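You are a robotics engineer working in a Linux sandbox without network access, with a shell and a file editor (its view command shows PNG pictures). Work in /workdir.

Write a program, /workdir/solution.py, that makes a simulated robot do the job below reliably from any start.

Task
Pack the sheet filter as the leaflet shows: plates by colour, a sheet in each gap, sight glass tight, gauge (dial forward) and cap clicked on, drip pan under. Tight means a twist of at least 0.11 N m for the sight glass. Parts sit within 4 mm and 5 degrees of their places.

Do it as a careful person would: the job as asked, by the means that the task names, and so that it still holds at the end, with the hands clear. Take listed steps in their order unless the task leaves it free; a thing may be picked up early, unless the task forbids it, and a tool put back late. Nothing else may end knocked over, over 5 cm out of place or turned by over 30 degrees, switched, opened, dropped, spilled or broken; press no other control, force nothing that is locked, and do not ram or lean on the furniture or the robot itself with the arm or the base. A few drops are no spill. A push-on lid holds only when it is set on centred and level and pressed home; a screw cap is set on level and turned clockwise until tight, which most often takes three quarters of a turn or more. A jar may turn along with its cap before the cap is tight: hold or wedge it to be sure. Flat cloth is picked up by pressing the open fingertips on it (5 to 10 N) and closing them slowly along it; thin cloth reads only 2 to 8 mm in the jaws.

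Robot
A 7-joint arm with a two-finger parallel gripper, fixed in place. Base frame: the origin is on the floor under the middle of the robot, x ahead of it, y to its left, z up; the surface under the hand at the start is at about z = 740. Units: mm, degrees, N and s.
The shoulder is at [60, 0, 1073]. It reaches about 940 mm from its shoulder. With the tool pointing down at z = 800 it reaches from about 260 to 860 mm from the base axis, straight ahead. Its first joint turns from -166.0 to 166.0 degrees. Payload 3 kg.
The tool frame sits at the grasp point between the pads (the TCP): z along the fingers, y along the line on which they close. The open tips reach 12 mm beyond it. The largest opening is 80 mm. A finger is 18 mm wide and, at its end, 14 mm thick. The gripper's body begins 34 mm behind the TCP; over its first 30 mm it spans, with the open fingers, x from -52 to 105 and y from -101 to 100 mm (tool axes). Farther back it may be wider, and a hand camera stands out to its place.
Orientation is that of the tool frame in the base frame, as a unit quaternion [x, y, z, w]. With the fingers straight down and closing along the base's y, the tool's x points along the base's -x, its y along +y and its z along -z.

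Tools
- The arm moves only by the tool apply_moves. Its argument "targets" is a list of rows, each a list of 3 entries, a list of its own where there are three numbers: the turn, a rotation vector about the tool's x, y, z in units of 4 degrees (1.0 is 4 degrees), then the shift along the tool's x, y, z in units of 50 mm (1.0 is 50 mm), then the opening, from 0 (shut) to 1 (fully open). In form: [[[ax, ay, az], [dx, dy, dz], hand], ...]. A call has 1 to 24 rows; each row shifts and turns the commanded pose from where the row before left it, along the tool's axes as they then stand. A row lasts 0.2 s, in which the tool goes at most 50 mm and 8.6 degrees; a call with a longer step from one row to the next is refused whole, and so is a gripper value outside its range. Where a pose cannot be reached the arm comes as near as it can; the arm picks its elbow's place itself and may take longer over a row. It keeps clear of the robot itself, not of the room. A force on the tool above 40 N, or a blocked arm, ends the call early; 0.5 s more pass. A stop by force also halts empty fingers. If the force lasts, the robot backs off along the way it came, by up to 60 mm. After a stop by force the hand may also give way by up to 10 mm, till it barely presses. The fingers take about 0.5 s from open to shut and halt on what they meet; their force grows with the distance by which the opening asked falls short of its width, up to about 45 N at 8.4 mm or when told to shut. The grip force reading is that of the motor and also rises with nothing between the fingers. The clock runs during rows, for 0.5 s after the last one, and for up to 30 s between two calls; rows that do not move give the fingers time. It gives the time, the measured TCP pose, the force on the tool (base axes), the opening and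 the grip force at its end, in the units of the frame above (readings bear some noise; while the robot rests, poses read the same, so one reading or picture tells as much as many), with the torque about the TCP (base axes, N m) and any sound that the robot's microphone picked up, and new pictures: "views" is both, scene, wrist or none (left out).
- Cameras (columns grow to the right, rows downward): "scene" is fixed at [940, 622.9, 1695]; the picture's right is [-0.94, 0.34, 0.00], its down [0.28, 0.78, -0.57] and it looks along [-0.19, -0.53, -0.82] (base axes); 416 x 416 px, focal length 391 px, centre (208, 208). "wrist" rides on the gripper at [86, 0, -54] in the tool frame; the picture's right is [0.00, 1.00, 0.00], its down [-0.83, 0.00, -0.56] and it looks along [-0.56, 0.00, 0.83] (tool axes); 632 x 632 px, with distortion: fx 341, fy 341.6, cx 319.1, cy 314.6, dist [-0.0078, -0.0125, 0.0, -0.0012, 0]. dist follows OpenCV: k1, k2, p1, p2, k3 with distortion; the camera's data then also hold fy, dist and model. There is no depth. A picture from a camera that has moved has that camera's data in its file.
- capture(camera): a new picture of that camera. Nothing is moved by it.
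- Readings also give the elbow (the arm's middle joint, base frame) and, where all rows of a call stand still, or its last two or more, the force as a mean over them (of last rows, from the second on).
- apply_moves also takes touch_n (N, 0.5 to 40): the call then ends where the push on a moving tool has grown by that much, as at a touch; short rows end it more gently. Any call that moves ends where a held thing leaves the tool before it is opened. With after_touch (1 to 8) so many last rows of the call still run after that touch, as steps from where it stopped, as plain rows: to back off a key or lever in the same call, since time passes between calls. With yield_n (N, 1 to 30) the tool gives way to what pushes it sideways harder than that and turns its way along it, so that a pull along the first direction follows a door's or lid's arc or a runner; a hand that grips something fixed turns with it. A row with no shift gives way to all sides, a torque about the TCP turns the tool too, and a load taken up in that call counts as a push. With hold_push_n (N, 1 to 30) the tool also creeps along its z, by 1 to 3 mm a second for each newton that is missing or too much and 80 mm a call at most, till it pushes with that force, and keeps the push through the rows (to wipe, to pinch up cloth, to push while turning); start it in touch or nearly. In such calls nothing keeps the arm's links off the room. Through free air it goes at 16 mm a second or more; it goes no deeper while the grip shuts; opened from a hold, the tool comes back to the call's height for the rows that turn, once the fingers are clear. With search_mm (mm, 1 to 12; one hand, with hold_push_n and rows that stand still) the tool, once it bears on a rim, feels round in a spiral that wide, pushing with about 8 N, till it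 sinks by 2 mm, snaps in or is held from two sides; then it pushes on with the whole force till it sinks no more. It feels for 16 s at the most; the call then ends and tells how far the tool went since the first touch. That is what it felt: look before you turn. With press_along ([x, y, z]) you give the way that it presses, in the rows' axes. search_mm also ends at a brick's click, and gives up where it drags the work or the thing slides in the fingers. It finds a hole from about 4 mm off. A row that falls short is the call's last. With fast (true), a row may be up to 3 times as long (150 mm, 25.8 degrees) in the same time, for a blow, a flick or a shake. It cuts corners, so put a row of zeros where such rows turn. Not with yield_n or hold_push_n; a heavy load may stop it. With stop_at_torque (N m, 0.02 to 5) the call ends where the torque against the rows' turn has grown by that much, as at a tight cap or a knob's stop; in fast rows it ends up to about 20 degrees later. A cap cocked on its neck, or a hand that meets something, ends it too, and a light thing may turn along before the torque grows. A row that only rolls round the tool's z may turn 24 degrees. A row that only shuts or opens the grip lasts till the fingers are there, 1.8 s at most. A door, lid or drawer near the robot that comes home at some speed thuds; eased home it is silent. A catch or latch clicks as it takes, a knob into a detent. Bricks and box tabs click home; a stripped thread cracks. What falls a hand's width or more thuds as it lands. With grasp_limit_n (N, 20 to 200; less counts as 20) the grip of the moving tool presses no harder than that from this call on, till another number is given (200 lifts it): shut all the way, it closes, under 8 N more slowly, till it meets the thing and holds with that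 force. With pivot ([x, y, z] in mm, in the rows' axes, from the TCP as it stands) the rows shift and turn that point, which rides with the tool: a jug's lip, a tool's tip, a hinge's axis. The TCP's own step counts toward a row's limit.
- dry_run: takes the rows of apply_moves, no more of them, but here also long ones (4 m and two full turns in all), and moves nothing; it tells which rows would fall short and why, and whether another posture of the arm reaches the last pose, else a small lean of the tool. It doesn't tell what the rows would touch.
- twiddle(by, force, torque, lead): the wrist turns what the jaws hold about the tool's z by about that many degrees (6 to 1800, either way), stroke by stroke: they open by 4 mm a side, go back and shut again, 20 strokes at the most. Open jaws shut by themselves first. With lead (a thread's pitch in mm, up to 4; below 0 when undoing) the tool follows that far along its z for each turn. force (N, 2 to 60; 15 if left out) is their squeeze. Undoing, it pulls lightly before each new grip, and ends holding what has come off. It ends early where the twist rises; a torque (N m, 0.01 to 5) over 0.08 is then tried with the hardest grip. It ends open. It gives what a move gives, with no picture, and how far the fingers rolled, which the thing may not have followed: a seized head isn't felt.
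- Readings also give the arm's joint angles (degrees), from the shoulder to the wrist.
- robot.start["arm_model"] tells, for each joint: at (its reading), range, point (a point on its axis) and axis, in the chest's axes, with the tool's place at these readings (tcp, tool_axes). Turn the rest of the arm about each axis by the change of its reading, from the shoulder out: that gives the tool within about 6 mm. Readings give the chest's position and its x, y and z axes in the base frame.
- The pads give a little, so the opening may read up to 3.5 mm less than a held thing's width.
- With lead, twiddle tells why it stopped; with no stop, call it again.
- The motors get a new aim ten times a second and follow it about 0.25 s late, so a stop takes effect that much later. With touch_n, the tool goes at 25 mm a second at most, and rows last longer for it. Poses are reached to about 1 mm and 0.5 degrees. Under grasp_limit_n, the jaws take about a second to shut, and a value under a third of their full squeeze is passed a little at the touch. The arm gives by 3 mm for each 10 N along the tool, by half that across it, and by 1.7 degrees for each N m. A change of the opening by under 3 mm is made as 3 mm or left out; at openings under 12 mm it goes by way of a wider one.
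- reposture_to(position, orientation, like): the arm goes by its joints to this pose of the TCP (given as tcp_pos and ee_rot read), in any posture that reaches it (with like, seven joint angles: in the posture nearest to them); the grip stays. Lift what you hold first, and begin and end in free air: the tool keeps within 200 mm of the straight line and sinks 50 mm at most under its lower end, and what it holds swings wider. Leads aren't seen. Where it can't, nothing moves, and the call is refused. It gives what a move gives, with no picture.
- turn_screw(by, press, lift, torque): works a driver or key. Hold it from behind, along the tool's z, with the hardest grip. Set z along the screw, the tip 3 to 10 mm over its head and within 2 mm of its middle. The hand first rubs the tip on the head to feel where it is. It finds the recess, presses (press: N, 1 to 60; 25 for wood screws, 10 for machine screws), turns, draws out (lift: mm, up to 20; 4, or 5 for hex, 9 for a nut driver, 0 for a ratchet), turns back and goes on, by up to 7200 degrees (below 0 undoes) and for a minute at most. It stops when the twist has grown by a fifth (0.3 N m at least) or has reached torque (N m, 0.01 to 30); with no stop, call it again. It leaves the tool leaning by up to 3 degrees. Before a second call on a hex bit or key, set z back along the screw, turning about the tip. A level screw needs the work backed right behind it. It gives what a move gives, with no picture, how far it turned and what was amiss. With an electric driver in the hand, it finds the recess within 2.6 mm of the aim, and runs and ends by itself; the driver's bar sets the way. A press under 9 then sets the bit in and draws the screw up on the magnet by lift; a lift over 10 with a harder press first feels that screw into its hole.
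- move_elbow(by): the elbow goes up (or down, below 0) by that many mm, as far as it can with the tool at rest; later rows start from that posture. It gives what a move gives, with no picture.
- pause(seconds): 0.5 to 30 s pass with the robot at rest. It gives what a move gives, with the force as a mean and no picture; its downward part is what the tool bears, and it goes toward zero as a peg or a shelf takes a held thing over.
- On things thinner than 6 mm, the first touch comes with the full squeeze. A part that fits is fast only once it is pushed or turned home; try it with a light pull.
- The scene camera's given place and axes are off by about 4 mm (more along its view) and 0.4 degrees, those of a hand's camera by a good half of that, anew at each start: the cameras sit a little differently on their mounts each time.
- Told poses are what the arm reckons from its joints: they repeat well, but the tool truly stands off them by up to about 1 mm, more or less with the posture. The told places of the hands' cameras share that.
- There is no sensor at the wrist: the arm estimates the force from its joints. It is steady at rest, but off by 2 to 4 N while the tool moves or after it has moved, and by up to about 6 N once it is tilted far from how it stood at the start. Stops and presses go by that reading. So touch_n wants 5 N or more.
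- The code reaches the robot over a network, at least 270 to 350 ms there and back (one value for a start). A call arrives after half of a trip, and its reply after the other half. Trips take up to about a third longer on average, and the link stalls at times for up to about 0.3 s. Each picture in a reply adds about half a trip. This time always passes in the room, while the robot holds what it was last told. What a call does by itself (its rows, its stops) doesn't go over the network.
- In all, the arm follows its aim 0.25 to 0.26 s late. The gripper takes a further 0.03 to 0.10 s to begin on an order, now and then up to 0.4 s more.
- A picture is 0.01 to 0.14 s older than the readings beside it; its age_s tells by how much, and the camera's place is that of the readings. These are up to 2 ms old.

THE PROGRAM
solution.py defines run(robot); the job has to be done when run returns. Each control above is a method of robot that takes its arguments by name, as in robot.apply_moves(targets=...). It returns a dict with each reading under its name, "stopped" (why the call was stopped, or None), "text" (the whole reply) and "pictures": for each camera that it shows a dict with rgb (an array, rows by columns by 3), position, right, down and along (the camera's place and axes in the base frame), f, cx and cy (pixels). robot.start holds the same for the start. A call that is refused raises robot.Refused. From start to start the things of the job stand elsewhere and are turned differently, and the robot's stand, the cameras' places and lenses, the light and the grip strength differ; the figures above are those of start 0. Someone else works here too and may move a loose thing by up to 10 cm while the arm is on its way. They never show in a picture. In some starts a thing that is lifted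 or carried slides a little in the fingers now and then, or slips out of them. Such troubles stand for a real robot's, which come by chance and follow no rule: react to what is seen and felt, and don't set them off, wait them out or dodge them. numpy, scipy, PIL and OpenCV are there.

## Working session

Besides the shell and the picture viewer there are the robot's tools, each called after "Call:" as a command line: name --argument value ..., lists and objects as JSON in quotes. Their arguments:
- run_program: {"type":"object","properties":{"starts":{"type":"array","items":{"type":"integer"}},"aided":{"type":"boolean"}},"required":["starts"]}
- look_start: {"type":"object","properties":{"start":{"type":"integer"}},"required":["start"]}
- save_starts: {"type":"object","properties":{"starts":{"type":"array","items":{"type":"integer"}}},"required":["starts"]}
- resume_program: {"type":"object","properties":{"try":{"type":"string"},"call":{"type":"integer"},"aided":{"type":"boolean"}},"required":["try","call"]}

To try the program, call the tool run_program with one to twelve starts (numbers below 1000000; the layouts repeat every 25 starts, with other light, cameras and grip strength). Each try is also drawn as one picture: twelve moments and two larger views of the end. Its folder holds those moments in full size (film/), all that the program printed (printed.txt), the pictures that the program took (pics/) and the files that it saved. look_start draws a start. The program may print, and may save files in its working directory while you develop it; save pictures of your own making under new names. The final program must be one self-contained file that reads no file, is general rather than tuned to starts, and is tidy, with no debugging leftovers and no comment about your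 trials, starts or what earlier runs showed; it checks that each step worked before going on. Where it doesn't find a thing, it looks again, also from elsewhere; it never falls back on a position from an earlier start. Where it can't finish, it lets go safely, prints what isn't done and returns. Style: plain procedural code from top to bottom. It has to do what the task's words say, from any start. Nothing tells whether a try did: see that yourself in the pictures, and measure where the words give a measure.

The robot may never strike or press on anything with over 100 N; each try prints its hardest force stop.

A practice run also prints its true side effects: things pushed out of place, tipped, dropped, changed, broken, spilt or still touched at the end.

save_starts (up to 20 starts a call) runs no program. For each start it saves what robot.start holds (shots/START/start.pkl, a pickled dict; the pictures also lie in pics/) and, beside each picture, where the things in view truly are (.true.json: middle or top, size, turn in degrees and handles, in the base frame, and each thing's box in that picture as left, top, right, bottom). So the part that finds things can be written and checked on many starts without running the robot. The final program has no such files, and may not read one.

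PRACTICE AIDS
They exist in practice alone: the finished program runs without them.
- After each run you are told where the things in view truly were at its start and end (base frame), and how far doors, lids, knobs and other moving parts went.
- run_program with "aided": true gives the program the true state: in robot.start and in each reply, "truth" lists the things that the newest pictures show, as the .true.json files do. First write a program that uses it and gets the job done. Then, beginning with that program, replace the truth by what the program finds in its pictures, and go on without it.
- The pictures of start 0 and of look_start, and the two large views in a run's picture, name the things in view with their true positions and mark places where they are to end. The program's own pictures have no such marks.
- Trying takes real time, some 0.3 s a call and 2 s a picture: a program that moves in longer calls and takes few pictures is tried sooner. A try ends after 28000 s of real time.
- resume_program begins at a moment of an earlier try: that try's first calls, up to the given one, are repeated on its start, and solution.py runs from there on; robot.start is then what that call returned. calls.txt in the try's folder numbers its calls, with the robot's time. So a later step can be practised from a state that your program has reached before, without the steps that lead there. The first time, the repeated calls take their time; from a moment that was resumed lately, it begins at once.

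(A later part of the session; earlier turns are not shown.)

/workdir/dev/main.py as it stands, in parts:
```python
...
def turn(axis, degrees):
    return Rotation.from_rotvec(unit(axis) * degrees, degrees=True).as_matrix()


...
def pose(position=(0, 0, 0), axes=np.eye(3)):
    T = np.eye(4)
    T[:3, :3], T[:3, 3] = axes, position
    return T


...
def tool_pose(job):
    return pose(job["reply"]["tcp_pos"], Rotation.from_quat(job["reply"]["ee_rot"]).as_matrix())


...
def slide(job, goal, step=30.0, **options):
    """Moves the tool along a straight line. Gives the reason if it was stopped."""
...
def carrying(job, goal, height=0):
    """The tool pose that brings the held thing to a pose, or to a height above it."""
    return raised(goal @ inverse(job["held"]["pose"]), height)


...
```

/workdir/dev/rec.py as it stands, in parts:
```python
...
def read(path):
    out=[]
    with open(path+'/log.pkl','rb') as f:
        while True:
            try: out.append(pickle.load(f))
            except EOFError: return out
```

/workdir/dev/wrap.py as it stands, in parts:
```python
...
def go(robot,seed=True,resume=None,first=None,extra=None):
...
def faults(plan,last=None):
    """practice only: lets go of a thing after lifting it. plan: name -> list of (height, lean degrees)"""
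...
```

```bash
cd /workdir; python3 - <<'E'
import glob,re,collections
n=0
for f in sorted(glob.glob('runs/0[4-6]*/log.txt')):
    t=open(f).read()
    if 'FAULT' in t: continue
    n+=1; L=t.split('\n'); out=[]
    for i,l in enumerate(L):
        m=re.match(r'TROUBLE the (.*?) slipped',l)
        if m:
            prev=[x for x in L[:i] if x.startswith('  [')][-1]
            nxt=[x for x in L[i:] if x.startswith('confirm2')][:2]
            nm=m[1]
            fin=[x for x in L[i:] if x.startswith('plan ') or x.startswith('TROUBLE')][:1]
            k=L.index(fin[0],i) if fin else len(L)
            c=[x for x in L[i:k] if x.startswith('confirm2')]
            out.append(f"{nm}: {' '.join(prev.split()[2:4])} z{prev.split('] F')[0].split()[-1]} -> {c[-1].split('colour')[1][5:] if c else ''}")
    if out: print(f[5:-8],open(f.replace('log.txt','printed.txt')).read()[:20].strip(),'|',' || '.join(out[:2]))
print(n)
E
```

```text
046_start1051 The filter is packed | second red plate: apply n8 z928.2 -> 
046_start1052 The filter is packed | sheet 1: apply n8 z982.4 ->  || sight glass: apply n3 z812.8 -> 
046_start1054 The filter is packed | sheet 1: apply n11 z974.5 -> 
046_start1060  | drip pan: apply n3 z804.8 -> 
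047_start1068 The filter is packed | second blue plate: apply n8 z927.6 ->  || second blue plate: apply n8 z926.6 -> 
050_start1098 0.78 [-0.  -0.2  0.2 | gauge: apply n3 z808.5 -> 
052_start1100 The filter is packed | second blue plate: apply n8 z927.7 -> 
052_start1122 Stopped: the sheet 5 | sheet 5: apply n8 z965.6 -> 
057_start105 The filter is packed | second blue plate: apply n8 z927.3 ->  || second blue plate: apply n8 z931.5 -> 
057_start1161 The filter is packed | first red plate: apply n8 z927.4 -> 
063_start1201 Stopped: there is no | second blue plate: apply n8 z966.1 -> 
92
```

```bash
cd /workdir; sed -n 92,99p runs/063_start1201/calls.txt | cut -c1-100; cat > solution.py <<'E'
import sys; sys.path.insert(0,'/workdir/dev')
from wrap import *
def run(robot):
    faults({},last='second blue plate')
    def extra(job): job['left']=job['left'][3:]
    go(robot,resume=('063_start1201',97),first='second blue plate',extra=extra)
E
```

```text
92 239.9 s apply_moves
93 242.0 s apply_moves
94 243.0 s apply_moves
95 244.4 s apply_moves
96 246.1 s apply_moves
97 247.7 s apply_moves
98 251.4 s reposture_to
99 251.7 s capture
```

Call:
resume_program --try "063_start1201" --call 97

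```text
start 1201: the program ran to its end; ended at 508 s after 123 calls; force stops 0; side effects: none; picture: runs/064_start1201/film.png
truly, at the start (base frame, mm): inlet plate middle [545.0, -409.0, 813.0], turned 118.0 degrees; outlet plate middle [499.0, -321.0, 813.0], turned 118.0 degrees; inlet plate middle [522.0, -365.0, 813.0], turned 118.0 degrees; outlet plate middle [475.0, -277.0, 813.0], turned 118.0 degrees; filter sheet middle [784.0, -366.0, 810.0], turned 120.0 degrees; filter sheet middle [765.0, -333.0, 810.0], turned 120.0 degrees; filter sheet middle [746.0, -299.0, 810.0], turned 120.0 degrees; filter sheet middle [727.0, -266.0, 810.0], turned 120.0 degrees; filter sheet middle [709.0, -233.0, 810.0], turned 120.0 degrees; drip pan middle [745.0, 156.0, 755.0], turned 112.0 degrees; pressure gauge middle [750.0, 375.0, 751.0], turned 69.0 degrees; sight glass middle [699.0, 323.0, 787.0], turned 74.0 degrees; vent cap middle [640.0, 360.0, 757.0], turned 171.0 degrees; leaflet middle [426.0, 101.0, 873.0], turned 94.0 degrees
truly, at the end (base frame, mm): inlet plate middle [640.0, -103.0, 843.0], turned 90.0 degrees; outlet plate middle [640.0, -79.0, 843.0], turned 90.0 degrees; inlet plate middle [640.0, -51.0, 843.0], turned 90.0 degrees; outlet plate middle [640.0, -25.0, 843.0], turned 90.0 degrees; filter sheet middle [784.0, -366.0, 810.0], turned 120.0 degrees; filter sheet middle [765.0, -333.0, 810.0], turned 120.0 degrees; filter sheet middle [746.0, -299.0, 810.0], turned 120.0 degrees; filter sheet middle [727.0, -266.0, 810.0], turned 120.0 degrees; filter sheet middle [709.0, -233.0, 810.0], turned 120.0 degrees; drip pan middle [745.0, 156.0, 755.0], turned 112.0 degrees; pressure gauge middle [750.0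, 375.0, 751.0], turned 69.0 degrees; sight glass middle [699.0, 323.0, 787.0], turned 74.0 degrees; vent cap middle [640.0, 360.0, 757.0], turned 171.0 degrees; leaflet middle [426.0, 101.0, 873.0], turned 94.0 degrees
Stopped: practice ends. Not done: second blue plate, sheet 1, sheet 2, sheet 3, sheet 4, sheet 5, gauge, sight glass, cap, drip pan.
137 s 172 MB
```

```bash
cd /workdir; cat > solution.py <<'E'
import sys,os; sys.path.insert(0,'/workdir/dev')
from wrap import *
import numpy as np
def askew(x,deg):
    def act(job):
        T=main.tool_pose(job)@job['held']['pose']
        main.slide(job,main.carrying(job,T@main.pose((x,0,110),main.turn(main.Y,deg))@main.pose((0,0,-110))))
    return act
def run(robot):
    s=int(os.getcwd().split('start')[-1].split('_')[0]); r=np.random.default_rng(s)
    plan={n:[(100,askew(r.uniform(-4,4),r.choice([-1,1])*r.uniform(3,8)))] for n in ('first red plate','second blue plate')}
    faults(plan,last='second blue plate')
    go(robot,seed=False)
E
```

```text
(no output)
```

Call:
run_program --starts '[1225,1227,1230,1232,1234,1237,1241,1243,1246,1249]'

```text
start 1225: the program ran to its end; ended at 654 s after 273 calls; force stops 0; side effects: none; picture: runs/065_start1225/film.png
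truly, at the start (base frame, mm): inlet plate middle [532.0, -252.0, 813.0], turned 98.0 degrees; outlet plate middle [518.0, -153.0, 813.0], turned 98.0 degrees; inlet plate middle [525.0, -203.0, 813.0], turned 98.0 degrees; outlet plate middle [510.0, -104.0, 813.0], turned 98.0 degrees; filter sheet middle [809.0, -257.0, 810.0], turned 77.0 degrees; filter sheet middle [818.0, -220.0, 810.0], turned 77.0 degrees; filter sheet middle [826.0, -182.0, 810.0], turned 77.0 degrees; filter sheet middle [834.0, -145.0, 810.0], turned 77.0 degrees; filter sheet middle [842.0, -108.0, 810.0], turned 77.0 degrees; drip pan middle [791.0, 313.0, 755.0], turned 77.0 degrees; pressure gauge middle [838.0, 453.0, 790.0], turned 76.0 degrees; sight glass middle [775.0, 454.0, 763.0], turned 151.0 degrees; vent cap middle [695.0, 489.0, 757.0], turned 76.0 degrees; leaflet middle [450.0, 321.0, 873.0], turned 92.0 degrees
truly, at the end (base frame, mm): inlet plate middle [688.0, 47.0, 843.0], turned -90.0 degrees; outlet plate middle [689.0, 72.0, 843.0], turned 90.0 degrees; inlet plate middle [688.0, 99.0, 843.0], turned 90.0 degrees; outlet plate middle [690.0, 123.0, 843.0], turned 90.0 degrees; filter sheet middle [809.0, -257.0, 810.0], turned 77.0 degrees; filter sheet middle [818.0, -220.0, 810.0], turned 77.0 degrees; filter sheet middle [826.0, -182.0, 810.0], turned 77.0 degrees; filter sheet middle [834.0, -145.0, 810.0], turned 77.0 degrees; filter sheet middle [842.0, -108.0, 810.0], turned 77.0 degrees; drip pan middle [791.0, 313.0, 755.0], turned 77.0 degrees; pressure gauge middle [838.0, 453.0, 790.0], turned 76.0 degrees; sight glass middle [775.0, 454.0, 763.0], turned 151.0 degrees; vent cap middle [695.0, 489.0, 757.0], turned 76.0 degrees; leaflet middle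 [450.0, 321.0, 873.0], turned 92.0 degrees
Stopped: practice ends. Not done: second blue plate, sheet 1, sheet 2, sheet 3, sheet 4, sheet 5, gauge, sight glass, cap, drip pan.
853 s 271 MB

start 1227: the program ran to its end; ended at 534 s after 234 calls; force stops 0; side effects: none; picture: runs/065_start1227/film.png
truly, at the start (base frame, mm): inlet plate middle [793.0, 357.0, 813.0], turned -90.0 degrees; outlet plate middle [794.0, 257.0, 813.0], turned -90.0 degrees; inlet plate middle [793.0, 307.0, 813.0], turned -90.0 degrees; outlet plate middle [794.0, 207.0, 813.0], turned -90.0 degrees; filter sheet middle [496.0, 279.0, 810.0], turned -98.0 degrees; filter sheet middle [491.0, 242.0, 810.0], turned -98.0 degrees; filter sheet middle [486.0, 204.0, 810.0], turned -98.0 degrees; filter sheet middle [481.0, 166.0, 810.0], turned -98.0 degrees; filter sheet middle [476.0, 129.0, 810.0], turned -98.0 degrees; drip pan middle [636.0, -99.0, 755.0], turned -95.0 degrees; pressure gauge middle [607.0, -215.0, 790.0], turned -108.0 degrees; sight glass middle [701.0, -240.0, 764.0], turned -13.0 degrees; vent cap middle [747.0, -261.0, 757.0], turned -108.0 degrees; sheet holder middle [486.0, 204.0, 757.0], turned -98.0 degrees
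truly, at the end (base frame, mm): inlet plate middle [794.0, 336.0, 817.0], turned -90.0 degrees; outlet plate middle [794.0, 257.0, 813.0], turned -90.0 degrees; inlet plate middle [793.0, 305.0, 813.0], turned -90.0 degrees; outlet plate middle [794.0, 207.0, 813.0], turned -90.0 degrees; filter sheet middle [496.0, 279.0, 810.0], turned -98.0 degrees; filter sheet middle [491.0, 242.0, 810.0], turned -98.0 degrees; filter sheet middle [486.0, 204.0, 810.0], turned -98.0 degrees; filter sheet middle [481.0, 166.0, 810.0], turned -98.0 degrees; filter sheet middle [476.0, 129.0, 810.0], turned -98.0 degrees; drip pan middle [636.0, -99.0, 755.0], turned -95.0 degrees; pressure gauge middle [607.0, -215.0, 790.0], turned -108.0 degrees; sight glass middle [701.0, -240.0, 764.0], turned -13.0 degrees; vent cap middle [747.0, -261.0, 757.0], turned -108.0 degrees
Stopped: the first red plate is not where it was. Not done: first red plate, second red plate, first blue plate, second blue plate, sheet 1, sheet 2, sheet 3, sheet 4, sheet 5, gauge, sight glass, cap, drip pan.
636 s 272 MB

start 1230: the program ran to its end; ended at 1175 s after 526 calls; force stops 0; side effects: none; picture: runs/065_start1230/film.png
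truly, at the start (base frame, mm): inlet plate middle [216.0, -402.0, 813.0], turned 36.0 degrees; outlet plate middle [296.0, -343.0, 813.0], turned 36.0 degrees; inlet plate middle [256.0, -372.0, 813.0], turned 36.0 degrees; outlet plate middle [337.0, -313.0, 813.0], turned 36.0 degrees; filter sheet middle [479.0, -595.0, 810.0], turned 55.0 degrees; filter sheet middle [501.0, -564.0, 810.0], turned 55.0 degrees; filter sheet middle [523.0, -533.0, 810.0], turned 55.0 degrees; filter sheet middle [545.0, -502.0, 810.0], turned 55.0 degrees; filter sheet middle [566.0, -471.0, 810.0], turned 55.0 degrees; drip pan middle [754.0, -224.0, 755.0], turned 18.0 degrees; pressure gauge middle [885.0, -96.0, 790.0], turned 40.0 degrees; sight glass middle [836.0, -37.0, 787.0], turned 40.0 degrees; vent cap middle [790.0, 16.0, 757.0], turned 40.0 degrees; plate holder middle [276.0, -358.0, 753.0], turned 36.0 degrees
truly, at the end (base frame, mm): inlet plate middle [521.0, -313.0, 843.0], turned -135.0 degrees; outlet plate middle [539.0, -296.0, 843.0], turned 45.0 degrees; inlet plate middle [556.0, -278.0, 843.0], turned 45.0 degrees; outlet plate middle [362.0, -298.0, 760.0], turned -142.0 degrees; filter sheet middle [479.0, -595.0, 810.0], turned 55.0 degrees; filter sheet middle [501.0, -564.0, 810.0], turned 55.0 degrees; filter sheet middle [523.0, -533.0, 810.0], turned 55.0 degrees; filter sheet middle [545.0, -502.0, 810.0], turned 55.0 degrees; filter sheet middle [566.0, -471.0, 810.0], turned 55.0 degrees; drip pan middle [754.0, -224.0, 755.0], turned 18.0 degrees; pressure gauge middle [885.0, -96.0, 790.0], turned 40.0 degrees; sight glass middle [836.0, -37.0, 787.0], turned 40.0 degrees; vent cap middle [790.0, 16.0, 757.0], turned 40.0 degrees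; plate holder middle [239.0, -389.0, 753.0], turned 38.0 degrees
Stopped: something is in the fingers' way to the second blue plate. Not done: second blue plate, sheet 1, sheet 2, sheet 3, sheet 4, sheet 5, gauge, sight glass, cap, drip pan.
1227 s 278 MB

start 1232: the program ran to its end; ended at 1245 s after 538 calls; force stops 0; side effects: none; picture: runs/065_start1232/film.png
truly, at the start (base frame, mm): inlet plate middle [296.0, -417.0, 813.0], turned 65.0 degrees; outlet plate middle [338.0, -326.0, 813.0], turned 65.0 degrees; inlet plate middle [317.0, -371.0, 813.0], turned 65.0 degrees; outlet plate middle [359.0, -280.0, 813.0], turned 65.0 degrees; filter sheet middle [474.0, -573.0, 810.0], turned 61.0 degrees; filter sheet middle [493.0, -540.0, 810.0], turned 61.0 degrees; filter sheet middle [511.0, -507.0, 810.0], turned 61.0 degrees; filter sheet middle [530.0, -473.0, 810.0], turned 61.0 degrees; filter sheet middle [548.0, -440.0, 810.0], turned 61.0 degrees; drip pan middle [795.0, -160.0, 755.0], turned 54.0 degrees; pressure gauge middle [950.0, -144.0, 790.0], turned 32.0 degrees; sight glass middle [904.0, -98.0, 763.0], turned -148.0 degrees; vent cap middle [872.0, -19.0, 757.0], turned 32.0 degrees; leaflet middle [532.0, 17.0, 873.0], turned 51.0 degrees
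truly, at the end (base frame, mm): inlet plate middle [556.0, -278.0, 843.0], turned 45.0 degrees; outlet plate middle [574.0, -260.0, 843.0], turned 45.0 degrees; inlet plate middle [592.0, -242.0, 843.0], turned 45.0 degrees; outlet plate middle [439.0, -381.0, 752.0], turned -14.0 degrees; filter sheet middle [475.0, -573.0, 810.0], turned 60.0 degrees; filter sheet middle [493.0, -540.0, 810.0], turned 60.0 degrees; filter sheet middle [512.0, -507.0, 810.0], turned 60.0 degrees; filter sheet middle [531.0, -474.0, 810.0], turned 60.0 degrees; filter sheet middle [553.0, -443.0, 811.0], turned 60.0 degrees; drip pan middle [795.0, -160.0, 755.0], turned 54.0 degrees; pressure gauge middle [950.0, -144.0, 790.0], turned 32.0 degrees; sight glass middle [904.0, -98.0, 763.0], turned -148.0 degrees; vent cap middle [872.0, -19.0, 757.0], turned 32.0 degrees; leaflet middle [532.0, 17.0, 873.0], turned 51.0 degrees
Stopped: the second blue plate is not seen in its place. Not done: second blue plate, sheet 1, sheet 2, sheet 3, sheet 4, sheet 5, gauge, sight glass, cap, drip pan.
1249 s 272 MB

start 1234: the program ran to its end; ended at 909 s after 368 calls; force stops 0; side effects: none; picture: runs/065_start1234/film.png
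truly, at the start (base frame, mm): inlet plate middle [733.0, 412.0, 813.0], turned -69.0 degrees; outlet plate middle [769.0, 319.0, 813.0], turned -69.0 degrees; inlet plate middle [751.0, 366.0, 813.0], turned -69.0 degrees; outlet plate middle [787.0, 272.0, 813.0], turned -69.0 degrees; filter sheet middle [501.0, 315.0, 810.0], turned -83.0 degrees; filter sheet middle [506.0, 277.0, 810.0], turned -83.0 degrees; filter sheet middle [510.0, 239.0, 810.0], turned -83.0 degrees; filter sheet middle [515.0, 202.0, 810.0], turned -83.0 degrees; filter sheet middle [519.0, 164.0, 810.0], turned -83.0 degrees; drip pan middle [619.0, -124.0, 755.0], turned 73.0 degrees; pressure gauge middle [594.0, -254.0, 752.0], turned -17.0 degrees; sight glass middle [713.0, -286.0, 776.0], turned -79.0 degrees; sheet holder middle [510.0, 239.0, 757.0], turned -83.0 degrees
truly, at the end (base frame, mm): inlet plate middle [661.0, 53.0, 843.0], turned 90.0 degrees; outlet plate middle [660.0, 78.0, 843.0], turned -90.0 degrees; inlet plate middle [660.0, 103.0, 843.0], turned 90.0 degrees; outlet plate middle [762.0, 344.0, 776.0], turned -164.0 degrees; filter sheet middle [501.0, 315.0, 810.0], turned -83.0 degrees; filter sheet middle [506.0, 277.0, 810.0], turned -83.0 degrees; filter sheet middle [510.0, 239.0, 810.0], turned -83.0 degrees; filter sheet middle [515.0, 202.0, 810.0], turned -83.0 degrees; filter sheet middle [519.0, 164.0, 810.0], turned -83.0 degrees; drip pan middle [619.0, -124.0, 755.0], turned 73.0 degrees; pressure gauge middle [594.0, -254.0, 752.0], turned -17.0 degrees; sight glass middle [713.0, -286.0, 776.0], turned -79.0 degrees; vent cap middle [736.0, -282.0, 757.0], turned -79.0 degrees
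Stopped: the second blue plate is not where it was. Not done: second blue plate, sheet 1, sheet 2, sheet 3, sheet 4, sheet 5, gauge, sight glass, cap, drip pan.
1042 s 271 MB

start 1237: the program ran to its end; ended at 856 s after 382 calls; force stops 0; side effects: none; picture: runs/065_start1237/film.png
truly, at the start (base frame, mm): inlet plate middle [90.0, -528.0, 813.0], turned 27.0 degrees; outlet plate middle [179.0, -483.0, 813.0], turned 27.0 degrees; inlet plate middle [135.0, -506.0, 813.0], turned 27.0 degrees; outlet plate middle [224.0, -461.0, 813.0], turned 27.0 degrees; filter sheet middle [377.0, -729.0, 810.0], turned 34.0 degrees; filter sheet middle [408.0, -707.0, 810.0], turned 34.0 degrees; filter sheet middle [440.0, -686.0, 810.0], turned 34.0 degrees; filter sheet middle [472.0, -665.0, 810.0], turned 34.0 degrees; filter sheet middle [503.0, -644.0, 810.0], turned 34.0 degrees; drip pan middle [609.0, -314.0, 755.0], turned -92.0 degrees; pressure gauge middle [861.0, -277.0, 790.0], turned 62.0 degrees; sight glass middle [792.0, -241.0, 787.0], turned 62.0 degrees; vent cap middle [730.0, -209.0, 757.0], turned 62.0 degrees; plate holder middle [157.0, -494.0, 753.0], turned 27.0 degrees; leaflet middle [474.0, -126.0, 873.0], turned 47.0 degrees
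truly, at the end (base frame, mm): inlet plate middle [450.0, -454.0, 843.0], turned 45.0 degrees; outlet plate middle [467.0, -437.0, 843.0], turned 45.0 degrees; inlet plate middle [485.0, -419.0, 843.0], turned 45.0 degrees; outlet plate middle [285.0, -453.0, 750.0], turned -57.0 degrees; filter sheet middle [377.0, -729.0, 810.0], turned 34.0 degrees; filter sheet middle [408.0, -707.0, 810.0], turned 34.0 degrees; filter sheet middle [440.0, -686.0, 810.0], turned 34.0 degrees; filter sheet middle [472.0, -665.0, 810.0], turned 34.0 degrees; filter sheet middle [503.0, -644.0, 810.0], turned 34.0 degrees; drip pan middle [609.0, -314.0, 755.0], turned -92.0 degrees; pressure gauge middle [861.0, -277.0, 790.0], turned 62.0 degrees; sight glass middle [792.0, -241.0, 787.0], turned 62.0 degrees; vent cap middle [730.0, -209.0, 757.0], turned 62.0 degrees
Stopped: something is in the fingers' way to the second blue plate. Not done: second blue plate, sheet 1, sheet 2, sheet 3, sheet 4, sheet 5, gauge, sight glass, cap, drip pan.
962 s 272 MB

start 1241: the program ran to its end; ended at 390 s after 170 calls; force stops 0; side effects: none; picture: runs/065_start1241/film.png
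truly, at the start (base frame, mm): inlet plate middle [463.0, -428.0, 813.0], turned 123.0 degrees; outlet plate middle [409.0, -343.0, 813.0], turned 123.0 degrees; inlet plate middle [436.0, -385.0, 813.0], turned 123.0 degrees; outlet plate middle [383.0, -301.0, 813.0], turned 123.0 degrees; filter sheet middle [677.0, -490.0, 810.0], turned 67.0 degrees; filter sheet middle [692.0, -455.0, 810.0], turned 67.0 degrees; filter sheet middle [707.0, -420.0, 810.0], turned 67.0 degrees; filter sheet middle [721.0, -385.0, 810.0], turned 67.0 degrees; filter sheet middle [736.0, -350.0, 810.0], turned 67.0 degrees; drip pan middle [681.0, 106.0, 755.0], turned -76.0 degrees; pressure gauge middle [675.0, 288.0, 790.0], turned 97.0 degrees; sight glass middle [599.0, 279.0, 787.0], turned 97.0 degrees; vent cap middle [534.0, 258.0, 757.0], turned -40.0 degrees; plate holder middle [423.0, -364.0, 753.0], turned 123.0 degrees
truly, at the end (base frame, mm): inlet plate middle [588.0, -153.0, 843.0], turned 90.0 degrees; outlet plate middle [589.0, -128.0, 843.0], turned 90.0 degrees; inlet plate middle [590.0, -101.0, 843.0], turned 90.0 degrees; outlet plate middle [589.0, -75.0, 843.0], turned 90.0 degrees; filter sheet middle [677.0, -490.0, 810.0], turned 67.0 degrees; filter sheet middle [692.0, -455.0, 810.0], turned 67.0 degrees; filter sheet middle [707.0, -420.0, 810.0], turned 67.0 degrees; filter sheet middle [721.0, -385.0, 810.0], turned 67.0 degrees; filter sheet middle [736.0, -350.0, 810.0], turned 67.0 degrees; drip pan middle [681.0, 106.0, 755.0], turned -76.0 degrees; pressure gauge middle [675.0, 288.0, 790.0], turned 97.0 degrees; sight glass middle [599.0, 279.0, 787.0], turned 97.0 degrees; vent cap middle [534.0, 258.0, 757.0], turned -40.0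 degrees; plate holder middle [423.0, -364.0, 753.0], turned 122.0 degrees
Stopped: practice ends. Not done: second blue plate, sheet 1, sheet 2, sheet 3, sheet 4, sheet 5, gauge, sight glass, cap, drip pan.
597 s 267 MB

start 1243: the program ran to its end; ended at 1010 s after 431 calls; force stops 0; side effects: none; picture: runs/065_start1243/film.png
truly, at the start (base frame, mm): inlet plate middle [115.0, -517.0, 813.0], turned 41.0 degrees; outlet plate middle [190.0, -452.0, 813.0], turned 41.0 degrees; inlet plate middle [152.0, -484.0, 813.0], turned 41.0 degrees; outlet plate middle [228.0, -419.0, 813.0], turned 41.0 degrees; filter sheet middle [381.0, -603.0, 810.0], turned 25.0 degrees; filter sheet middle [415.0, -588.0, 810.0], turned 25.0 degrees; filter sheet middle [450.0, -572.0, 810.0], turned 25.0 degrees; filter sheet middle [484.0, -556.0, 810.0], turned 25.0 degrees; filter sheet middle [519.0, -540.0, 810.0], turned 25.0 degrees; drip pan middle [628.0, -243.0, 755.0], turned 73.0 degrees; pressure gauge middle [775.0, -116.0, 759.0], turned -95.0 degrees; sight glass middle [722.0, -104.0, 787.0], turned 59.0 degrees; vent cap middle [643.0, -62.0, 757.0], turned -173.0 degrees; plate holder middle [171.0, -468.0, 753.0], turned 41.0 degrees
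truly, at the end (base frame, mm): inlet plate middle [128.0, -507.0, 776.0], turned 52.0 degrees; outlet plate middle [191.0, -452.0, 813.0], turned 41.0 degrees; inlet plate middle [450.0, -384.0, 843.0], turned 45.0 degrees; outlet plate middle [228.0, -419.0, 813.0], turned 41.0 degrees; filter sheet middle [381.0, -603.0, 810.0], turned 25.0 degrees; filter sheet middle [415.0, -588.0, 810.0], turned 25.0 degrees; filter sheet middle [450.0, -572.0, 810.0], turned 25.0 degrees; filter sheet middle [484.0, -556.0, 810.0], turned 25.0 degrees; filter sheet middle [519.0, -540.0, 810.0], turned 25.0 degrees; drip pan middle [628.0, -243.0, 755.0], turned 73.0 degrees; pressure gauge middle [775.0, -116.0, 759.0], turned -95.0 degrees; sight glass middle [722.0, -104.0, 787.0], turned 59.0 degrees; vent cap middle [643.0, -62.0, 757.0], turned -173.0 degrees
Stopped: something is in the fingers' way to the second red plate. Not done: second red plate, first blue plate, second blue plate, sheet 1, sheet 2, sheet 3, sheet 4, sheet 5, gauge, sight glass, cap, drip pan.
1077 s 268 MB

start 1246: the program ran to its end; ended at 1286 s after 551 calls; force stops 0; side effects: none; picture: runs/065_start1246/film.png
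truly, at the start (base frame, mm): inlet plate middle [485.0, -268.0, 813.0], turned 99.0 degrees; outlet plate middle [469.0, -169.0, 813.0], turned 99.0 degrees; inlet plate middle [477.0, -219.0, 813.0], turned 99.0 degrees; outlet plate middle [460.0, -120.0, 813.0], turned 99.0 degrees; filter sheet middle [708.0, -300.0, 810.0], turned 106.0 degrees; filter sheet middle [697.0, -264.0, 810.0], turned 106.0 degrees; filter sheet middle [687.0, -227.0, 810.0], turned 106.0 degrees; filter sheet middle [677.0, -190.0, 810.0], turned 106.0 degrees; filter sheet middle [666.0, -154.0, 810.0], turned 106.0 degrees; drip pan middle [716.0, 242.0, 755.0], turned 104.0 degrees; pressure gauge middle [744.0, 382.0, 790.0], turned 88.0 degrees; sight glass middle [654.0, 398.0, 764.0], turned -16.0 degrees; vent cap middle [591.0, 403.0, 757.0], turned -30.0 degrees; leaflet middle [344.0, 283.0, 873.0], turned 90.0 degrees
truly, at the end (base frame, mm): inlet plate middle [590.0, -3.0, 843.0], turned -90.0 degrees; outlet plate middle [589.0, 22.0, 843.0], turned 90.0 degrees; inlet plate middle [590.0, 47.0, 843.0], turned 90.0 degrees; outlet plate middle [379.0, -8.0, 750.0], turned -77.0 degrees; filter sheet middle [708.0, -300.0, 810.0], turned 106.0 degrees; filter sheet middle [697.0, -264.0, 810.0], turned 106.0 degrees; filter sheet middle [687.0, -227.0, 810.0], turned 106.0 degrees; filter sheet middle [677.0, -190.0, 810.0], turned 106.0 degrees; filter sheet middle [666.0, -154.0, 810.0], turned 106.0 degrees; drip pan middle [716.0, 242.0, 755.0], turned 104.0 degrees; pressure gauge middle [744.0, 382.0, 790.0], turned 88.0 degrees; sight glass middle [654.0, 398.0, 764.0], turned -16.0 degrees; vent cap middle [591.0, 403.0, 757.0], turned -30.0 degrees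; leaflet middle [344.0, 283.0, 873.0], turned 90.0 degrees
Stopped: something is in the fingers' way to the second blue plate. Not done: second blue plate, sheet 1, sheet 2, sheet 3, sheet 4, sheet 5, gauge, sight glass, cap, drip pan.
1305 s 276 MB

start 1249: the program ran to its end; ended at 602 s after 288 calls; force stops 0; side effects: none; picture: runs/065_start1249/film.png
truly, at the start (base frame, mm): inlet plate middle [450.0, -124.0, 813.0], turned 114.0 degrees; outlet plate middle [409.0, -33.0, 813.0], turned 114.0 degrees; inlet plate middle [430.0, -78.0, 813.0], turned 114.0 degrees; outlet plate middle [389.0, 13.0, 813.0], turned 114.0 degrees; filter sheet middle [644.0, -106.0, 810.0], turned 107.0 degrees; filter sheet middle [633.0, -69.0, 810.0], turned 107.0 degrees; filter sheet middle [622.0, -33.0, 810.0], turned 107.0 degrees; filter sheet middle [611.0, 4.0, 810.0], turned 107.0 degrees; filter sheet middle [600.0, 40.0, 810.0], turned 107.0 degrees; drip pan middle [622.0, 471.0, 755.0], turned 98.0 degrees; pressure gauge middle [682.0, 593.0, 790.0], turned 79.0 degrees; sight glass middle [593.0, 599.0, 764.0], turned 110.0 degrees; vent cap middle [538.0, 622.0, 757.0], turned 79.0 degrees; leaflet middle [341.0, 509.0, 873.0], turned 89.0 degrees
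truly, at the end (base frame, mm): inlet plate middle [459.0, -149.0, 799.0], turned 114.0 degrees; outlet plate middle [409.0, -33.0, 813.0], turned 114.0 degrees; inlet plate middle [447.0, -116.0, 813.0], turned 114.0 degrees; outlet plate middle [389.0, 13.0, 813.0], turned 114.0 degrees; filter sheet middle [644.0, -106.0, 810.0], turned 107.0 degrees; filter sheet middle [633.0, -69.0, 810.0], turned 107.0 degrees; filter sheet middle [622.0, -33.0, 810.0], turned 107.0 degrees; filter sheet middle [611.0, 4.0, 810.0], turned 107.0 degrees; filter sheet middle [600.0, 40.0, 810.0], turned 107.0 degrees; drip pan middle [622.0, 471.0, 755.0], turned 98.0 degrees; pressure gauge middle [682.0, 593.0, 790.0], turned 79.0 degrees; sight glass middle [593.0, 599.0, 764.0], turned 110.0 degrees; vent cap middle [538.0, 622.0, 757.0], turned 79.0 degrees; leaflet middle [341.0, 509.0, 873.0], turned 89.0 degrees
Stopped: the first red plate is not where it was. Not done: first red plate, second red plate, first blue plate, second blue plate, sheet 1, sheet 2, sheet 3, sheet 4, sheet 5, gauge, sight glass, cap, drip pan.
740 s 267 MB
```

```bash
cd /workdir; for s in 1237 1246 1230; do echo "== $s"; n=$(grep -n "FAULT second blue" runs/065_start$s/log.txt | head -1 | cut -d: -f1); sed -n "$n,+400p" runs/065_start$s/log.txt | grep -v "^  \[\|^off\|in slot" | sed 's/second blue plate/B/' | cut -c1-110 | head -24; done; n=$(grep -n "in the fingers' way" runs/065_start1237/log.txt | head -1 | cut -d: -f1); sed -n "$((n-9)),+10p" runs/065_start1237/log.txt | cut -c1-170
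```

```text
== 1237
FAULT B 100
took B lean 0 drop 0 o30
TROUBLE the B slipped out of the fingers
confirm2 B moved [6.7 2.9] colour 0.09 0.23 [-216.1  152.8  247.3] yaw -18.8 tilt 5.6
B 0.76 [-192.   149.4   35.3] yaw 162.1 tilt 105.4
confirm2 B moved [1.1 0.8] colour 0.96 0.84 [-192.7  148.5   34.9] yaw 159.9 tilt 104.9
plan B: direct inf best inf of 1 here 0 there 32
room: drag ['B'] [-39.  10.   0.] lean 4
confirm2 B moved [5.5 5.2] colour 0.96 0.61 [-232.1  158.8   30.9] yaw -19.0 tilt 99.8
plan B: direct inf best 503 of 273 here 1 there 32
confirm1 B moved [2.1 0.5] colour 0.84 0.52 [-231.4  160.8   30.9] yaw -19.5 tilt 99.8
TROUBLE something is in the fingers' way to the B
confirm2 B moved [2.8 0.4] colour 0.96 0.61 [-232.4  158.1   30.8] yaw -19.2 tilt 99.7
plan B: direct inf best 659 of 273 here 1 there 32
confirm1 B moved [2.3 0.6] colour 0.83 0.49 [-231.6  160.3   30.8] yaw -19.7 tilt 99.7
TROUBLE something is in the fingers' way to the B
confirm2 B moved [4.  0.8] colour 0.96 0.62 [-232.1  156.5   29.7] yaw -16.9 tilt 99.3
plan B: direct inf best inf of 1 here 0 there 32
room: drag ['B'] [-14.  14.   0.] lean 4
TROUBLE something is in the fingers' way to the B
confirm2 B moved [1.5 0.4] colour 0.96 0.62 [-230.8  155.8   29.9] yaw -19.1 tilt 99.3
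plan B: direct inf best inf of 1 here 0 there 32
room: drag ['B'] [-5. 19.  0.] lean 4
TROUBLE something is in the fingers' way to the B
== 1246
FAULT B 100
took B lean 0 drop 0 o30
TROUBLE the B slipped out of the fingers
confirm2 B moved [5.3 3.2] colour 0.03 0.21 [-166.5  120.7  249.6] yaw 10.6 tilt 5.5
B 0.77 [-146.   178.9   34.2] yaw -170.5 tilt 105.2
confirm2 B moved [1.9 1.3] colour 0.93 0.88 [-145.7  179.2   36.1] yaw -166.4 tilt 105.9
plan B: direct inf best inf of 1 here 0 there 32
room: drag ['B'] [ 35. -20.   0.] lean 15
confirm2 B moved [2.1 6.2] colour 0.60 0.27 [-110.1  160.2   39.6] yaw 17.9 tilt 111.7
B 0.78 [-125.5  170.5    8.9] yaw -72.3 tilt 89.9
confirm2 B moved [0.6 0.8] colour 0.89 0.84 [-125.1  170.4    8.4] yaw -8.6 tilt 89.3
plan B: direct inf best inf of 1 here 0 there 32
room: drag ['B'] [-0. 40.  0.] lean 15
confirm2 B moved [1.6 0.6] colour 0.88 0.85 [-125.9  209.8    8.6] yaw -53.7 tilt 89.7
plan B: direct inf best 528 of 253 here 2 there 32
confirm1 B moved [2.4 1.1] colour 0.87 0.67 [-128.3  210.1   10.5] yaw -54.8 tilt 89.7
TROUBLE something is in the fingers' way to the B
confirm2 B moved [4.  1.1] colour 0.90 0.84 [-124.8  209.8    8.5] yaw -79.1 tilt 90.0
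plan B: direct inf best inf of 1 here 0 there 32
room: drag ['B'] [ 10. -17.   0.] lean 30
confirm2 B moved [2.6 0.3] colour 0.92 0.84 [-115.2  192.4    8.4] yaw -67.9 tilt 89.8
plan B: direct inf best 674 of 241 here 1 there 32
confirm1 B moved [3.6 0.5] colour 0.92 0.52 [-118.8  191.9   11. ] yaw -68.3 tilt 89.8
TROUBLE something is in the fingers' way to the B
== 1230
FAULT B 100
took B lean 0 drop 0 o30
TROUBLE the B slipped out of the fingers
confirm2 B moved [3.6 4. ] colour 0.07 0.20 [-182.8  133.2  249.3] yaw -5.3 tilt 6.0
B 0.84 [-175.1  130.    41.8] yaw 174.1 tilt 108.4
confirm2 B moved [2.3 1.1] colour 0.96 0.79 [-175.8  130.1   44. ] yaw 171.0 tilt 108.2
plan B: direct inf best inf of 1 here 0 there 31
room: drag ['B'] [-19.  -5.   0.] lean 15
confirm2 B moved [7.1 4.7] colour 0.86 0.37 [-191.9  124.3   50.2] yaw -3.0 tilt 111.9
B 0.76 [-180.8  121.6   49.9] yaw 170.9 tilt 112.3
confirm2 B moved [4.2 3. ] colour 0.96 0.78 [-183.1  121.7   46.3] yaw 171.6 tilt 109.4
plan B: direct inf best inf of 1 here 0 there 31
room: drag ['B'] [-14.  14.   0.] lean 15
confirm2 B moved [6.6 3. ] colour 0.83 0.42 [-196.6  133.4   52.3] yaw -4.1 tilt 110.8
B 0.77 [-182.2  131.3   51.1] yaw 170.6 tilt 113.5
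confirm2 B moved [1.  0.7] colour 0.97 0.81 [-182.1  131.1   52.1] yaw 169.4 tilt 113.9
plan B: direct inf best inf of 1 here 0 there 31
room: drag ['B'] [-19.   5.   0.] lean 15
confirm2 B moved [5.5 4.9] colour 0.71 0.34 [-203.1  134.1   58.4] yaw -17.3 tilt 110.5
B 0.80 [-180.   130.8   50.2] yaw 170.8 tilt 113.1
confirm2 B moved [1.2 0.7] colour 0.98 0.81 [-180.1  130.6   51.4] yaw 169.4 tilt 113.4
plan B: direct inf best inf of 1 here 0 there 31
room: drag ['B'] [ -5. -19.   0.] lean 30
confirm2 B moved [4.3 3.9] colour 0.71 0.20 [-183.7  107.6   52.7] yaw -13.7 tilt 112.2
plan second blue plate: direct inf best 503 of 273 here 1 there 32
  [151] 383.3 apply n2  [230.1, -440.0, 943.0] F [0.2, -1.6, 2.3] w 44.9 0.0 q [-60, -1, -9, 141, 0, 41, -47] mean force: [0.17, -1.64, 2.29]
  [152] 386.6 repos n0  [283.8, -435.1, 806.1] F [-0.1, -1.2, 0.6] w 44.9 0.0 q [-65, 21, -1, 135, 41, 32, 51]
  [153] capture wrist
confirm1 second blue plate moved [2.1 0.5] colour 0.84 0.52 [-231.4  160.8   30.9] yaw -19.5 tilt 99.8
  [154] 388.3 apply n1  [288.4, -430.4, 787.0] F [0.9, -1.2, 1.8] w 44.9 0.0 q [-65, 24, 0, 134, 43, 30, 49]
  [155] 390.0 apply n4 {'touch_n': 8} [292.8, -428.3, 775.4] F [1.4, -0.2, 3.5] w 44.7 0.2 q [-64, 26, 1, 134, 45, 28, 48] stopped in row 3: the force on the tool changed
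  [156] 391.0 apply n1  [291.5, -430.3, 778.6] F [0.2, -1.7, -0.5] w 44.9 0.0 q [-65, 26, 1, 134, 45, 29, 48]
  [157] 392.4 apply n3 {'touch_n': 8} [293.6, -429.5, 775.6] F [0.6, -2.1, 2.7] w 44.7 0.0 q [-65, 26, 1, 134, 45, 29, 48] stopped in row 2: the force on the tool changed
TROUBLE something is in the fingers' way to the second blue plate
  [158] 394.6 apply n4 {'touch_n': 15} [292.4, -407.0, 798.2] F [0.4, -2.0, -1.5] w 44.9 0.0 q [-64, 20, 1, 138, 45, 29, 49]
```

```bash
cd /workdir; ls dev dev/src; wc -l dev/src/*.py; cat dev/build.sh; cat solution.py | head -30
```

```text
dev:
__pycache__
armov.py
ba.py
build.sh
capflip.py
cast.py
cast2.py
data.py
dbg.py
devsol.py
dragx.py
e1.py
e2.py
e3.py
ed.py
elbow.py
faultsol.py
final.py
final_out.py
final_v1.py
final_v2.py
fix.pkl
found.pkl
fr.py
frames.pkl
frames2.pkl
geo.py
gt.pkl
harness.py
hv.py
inhand.py
inhand2.py
kin.py
kin.sh
kv.py
leaferr.py
lf.py
lg.sh
lib.py
m1.py
m2.py
m3.py
m4.py
main.py
mont.py
opt.py
ov.py
panfit.py
panfit2.py
panmap.py
pfit.py
rec.py
shots.py
slips.py
sm.py
src
st.py
st2.pkl
surveys
sv.py
t.py
t1.py
t2.py
t3.py
t4.py
t5.py
t6.py
top.py
tr.py
unused.py
vis.py
why.py
wrap.py

dev/src:
a_geometry.py
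b_shapes.py
c_arm.py
d_motion.py
e_pictures.py
f_fitting.py
g_search.py
h_survey.py
i_grips.py
j_handling.py
k_steps.py
z_dev.py
  137 dev/src/a_geometry.py
  191 dev/src/b_shapes.py
  133 dev/src/c_arm.py
  158 dev/src/d_motion.py
   89 dev/src/e_pictures.py
   94 dev/src/f_fitting.py
  177 dev/src/g_search.py
  125 dev/src/h_survey.py
  177 dev/src/i_grips.py
  343 dev/src/j_handling.py
  261 dev/src/k_steps.py
   26 dev/src/z_dev.py
 1911 total
#!/bin/bash
cd /workdir/dev; cat src/*.py > main.py
import sys,os; sys.path.insert(0,'/workdir/dev')
from wrap import *
import numpy as np
def askew(x,deg):
    def act(job):
        T=main.tool_pose(job)@job['held']['pose']
        main.slide(job,main.carrying(job,T@main.pose((x,0,110),main.turn(main.Y,deg))@main.pose((0,0,-110))))
    return act
def run(robot):
    s=int(os.getcwd().split('start')[-1].split('_')[0]); r=np.random.default_rng(s)
    plan={n:[(100,askew(r.uniform(-4,4),r.choice([-1,1])*r.uniform(3,8)))] for n in ('first red plate','second blue plate')}
    faults(plan,last='second blue plate')
    go(robot,seed=False)
```

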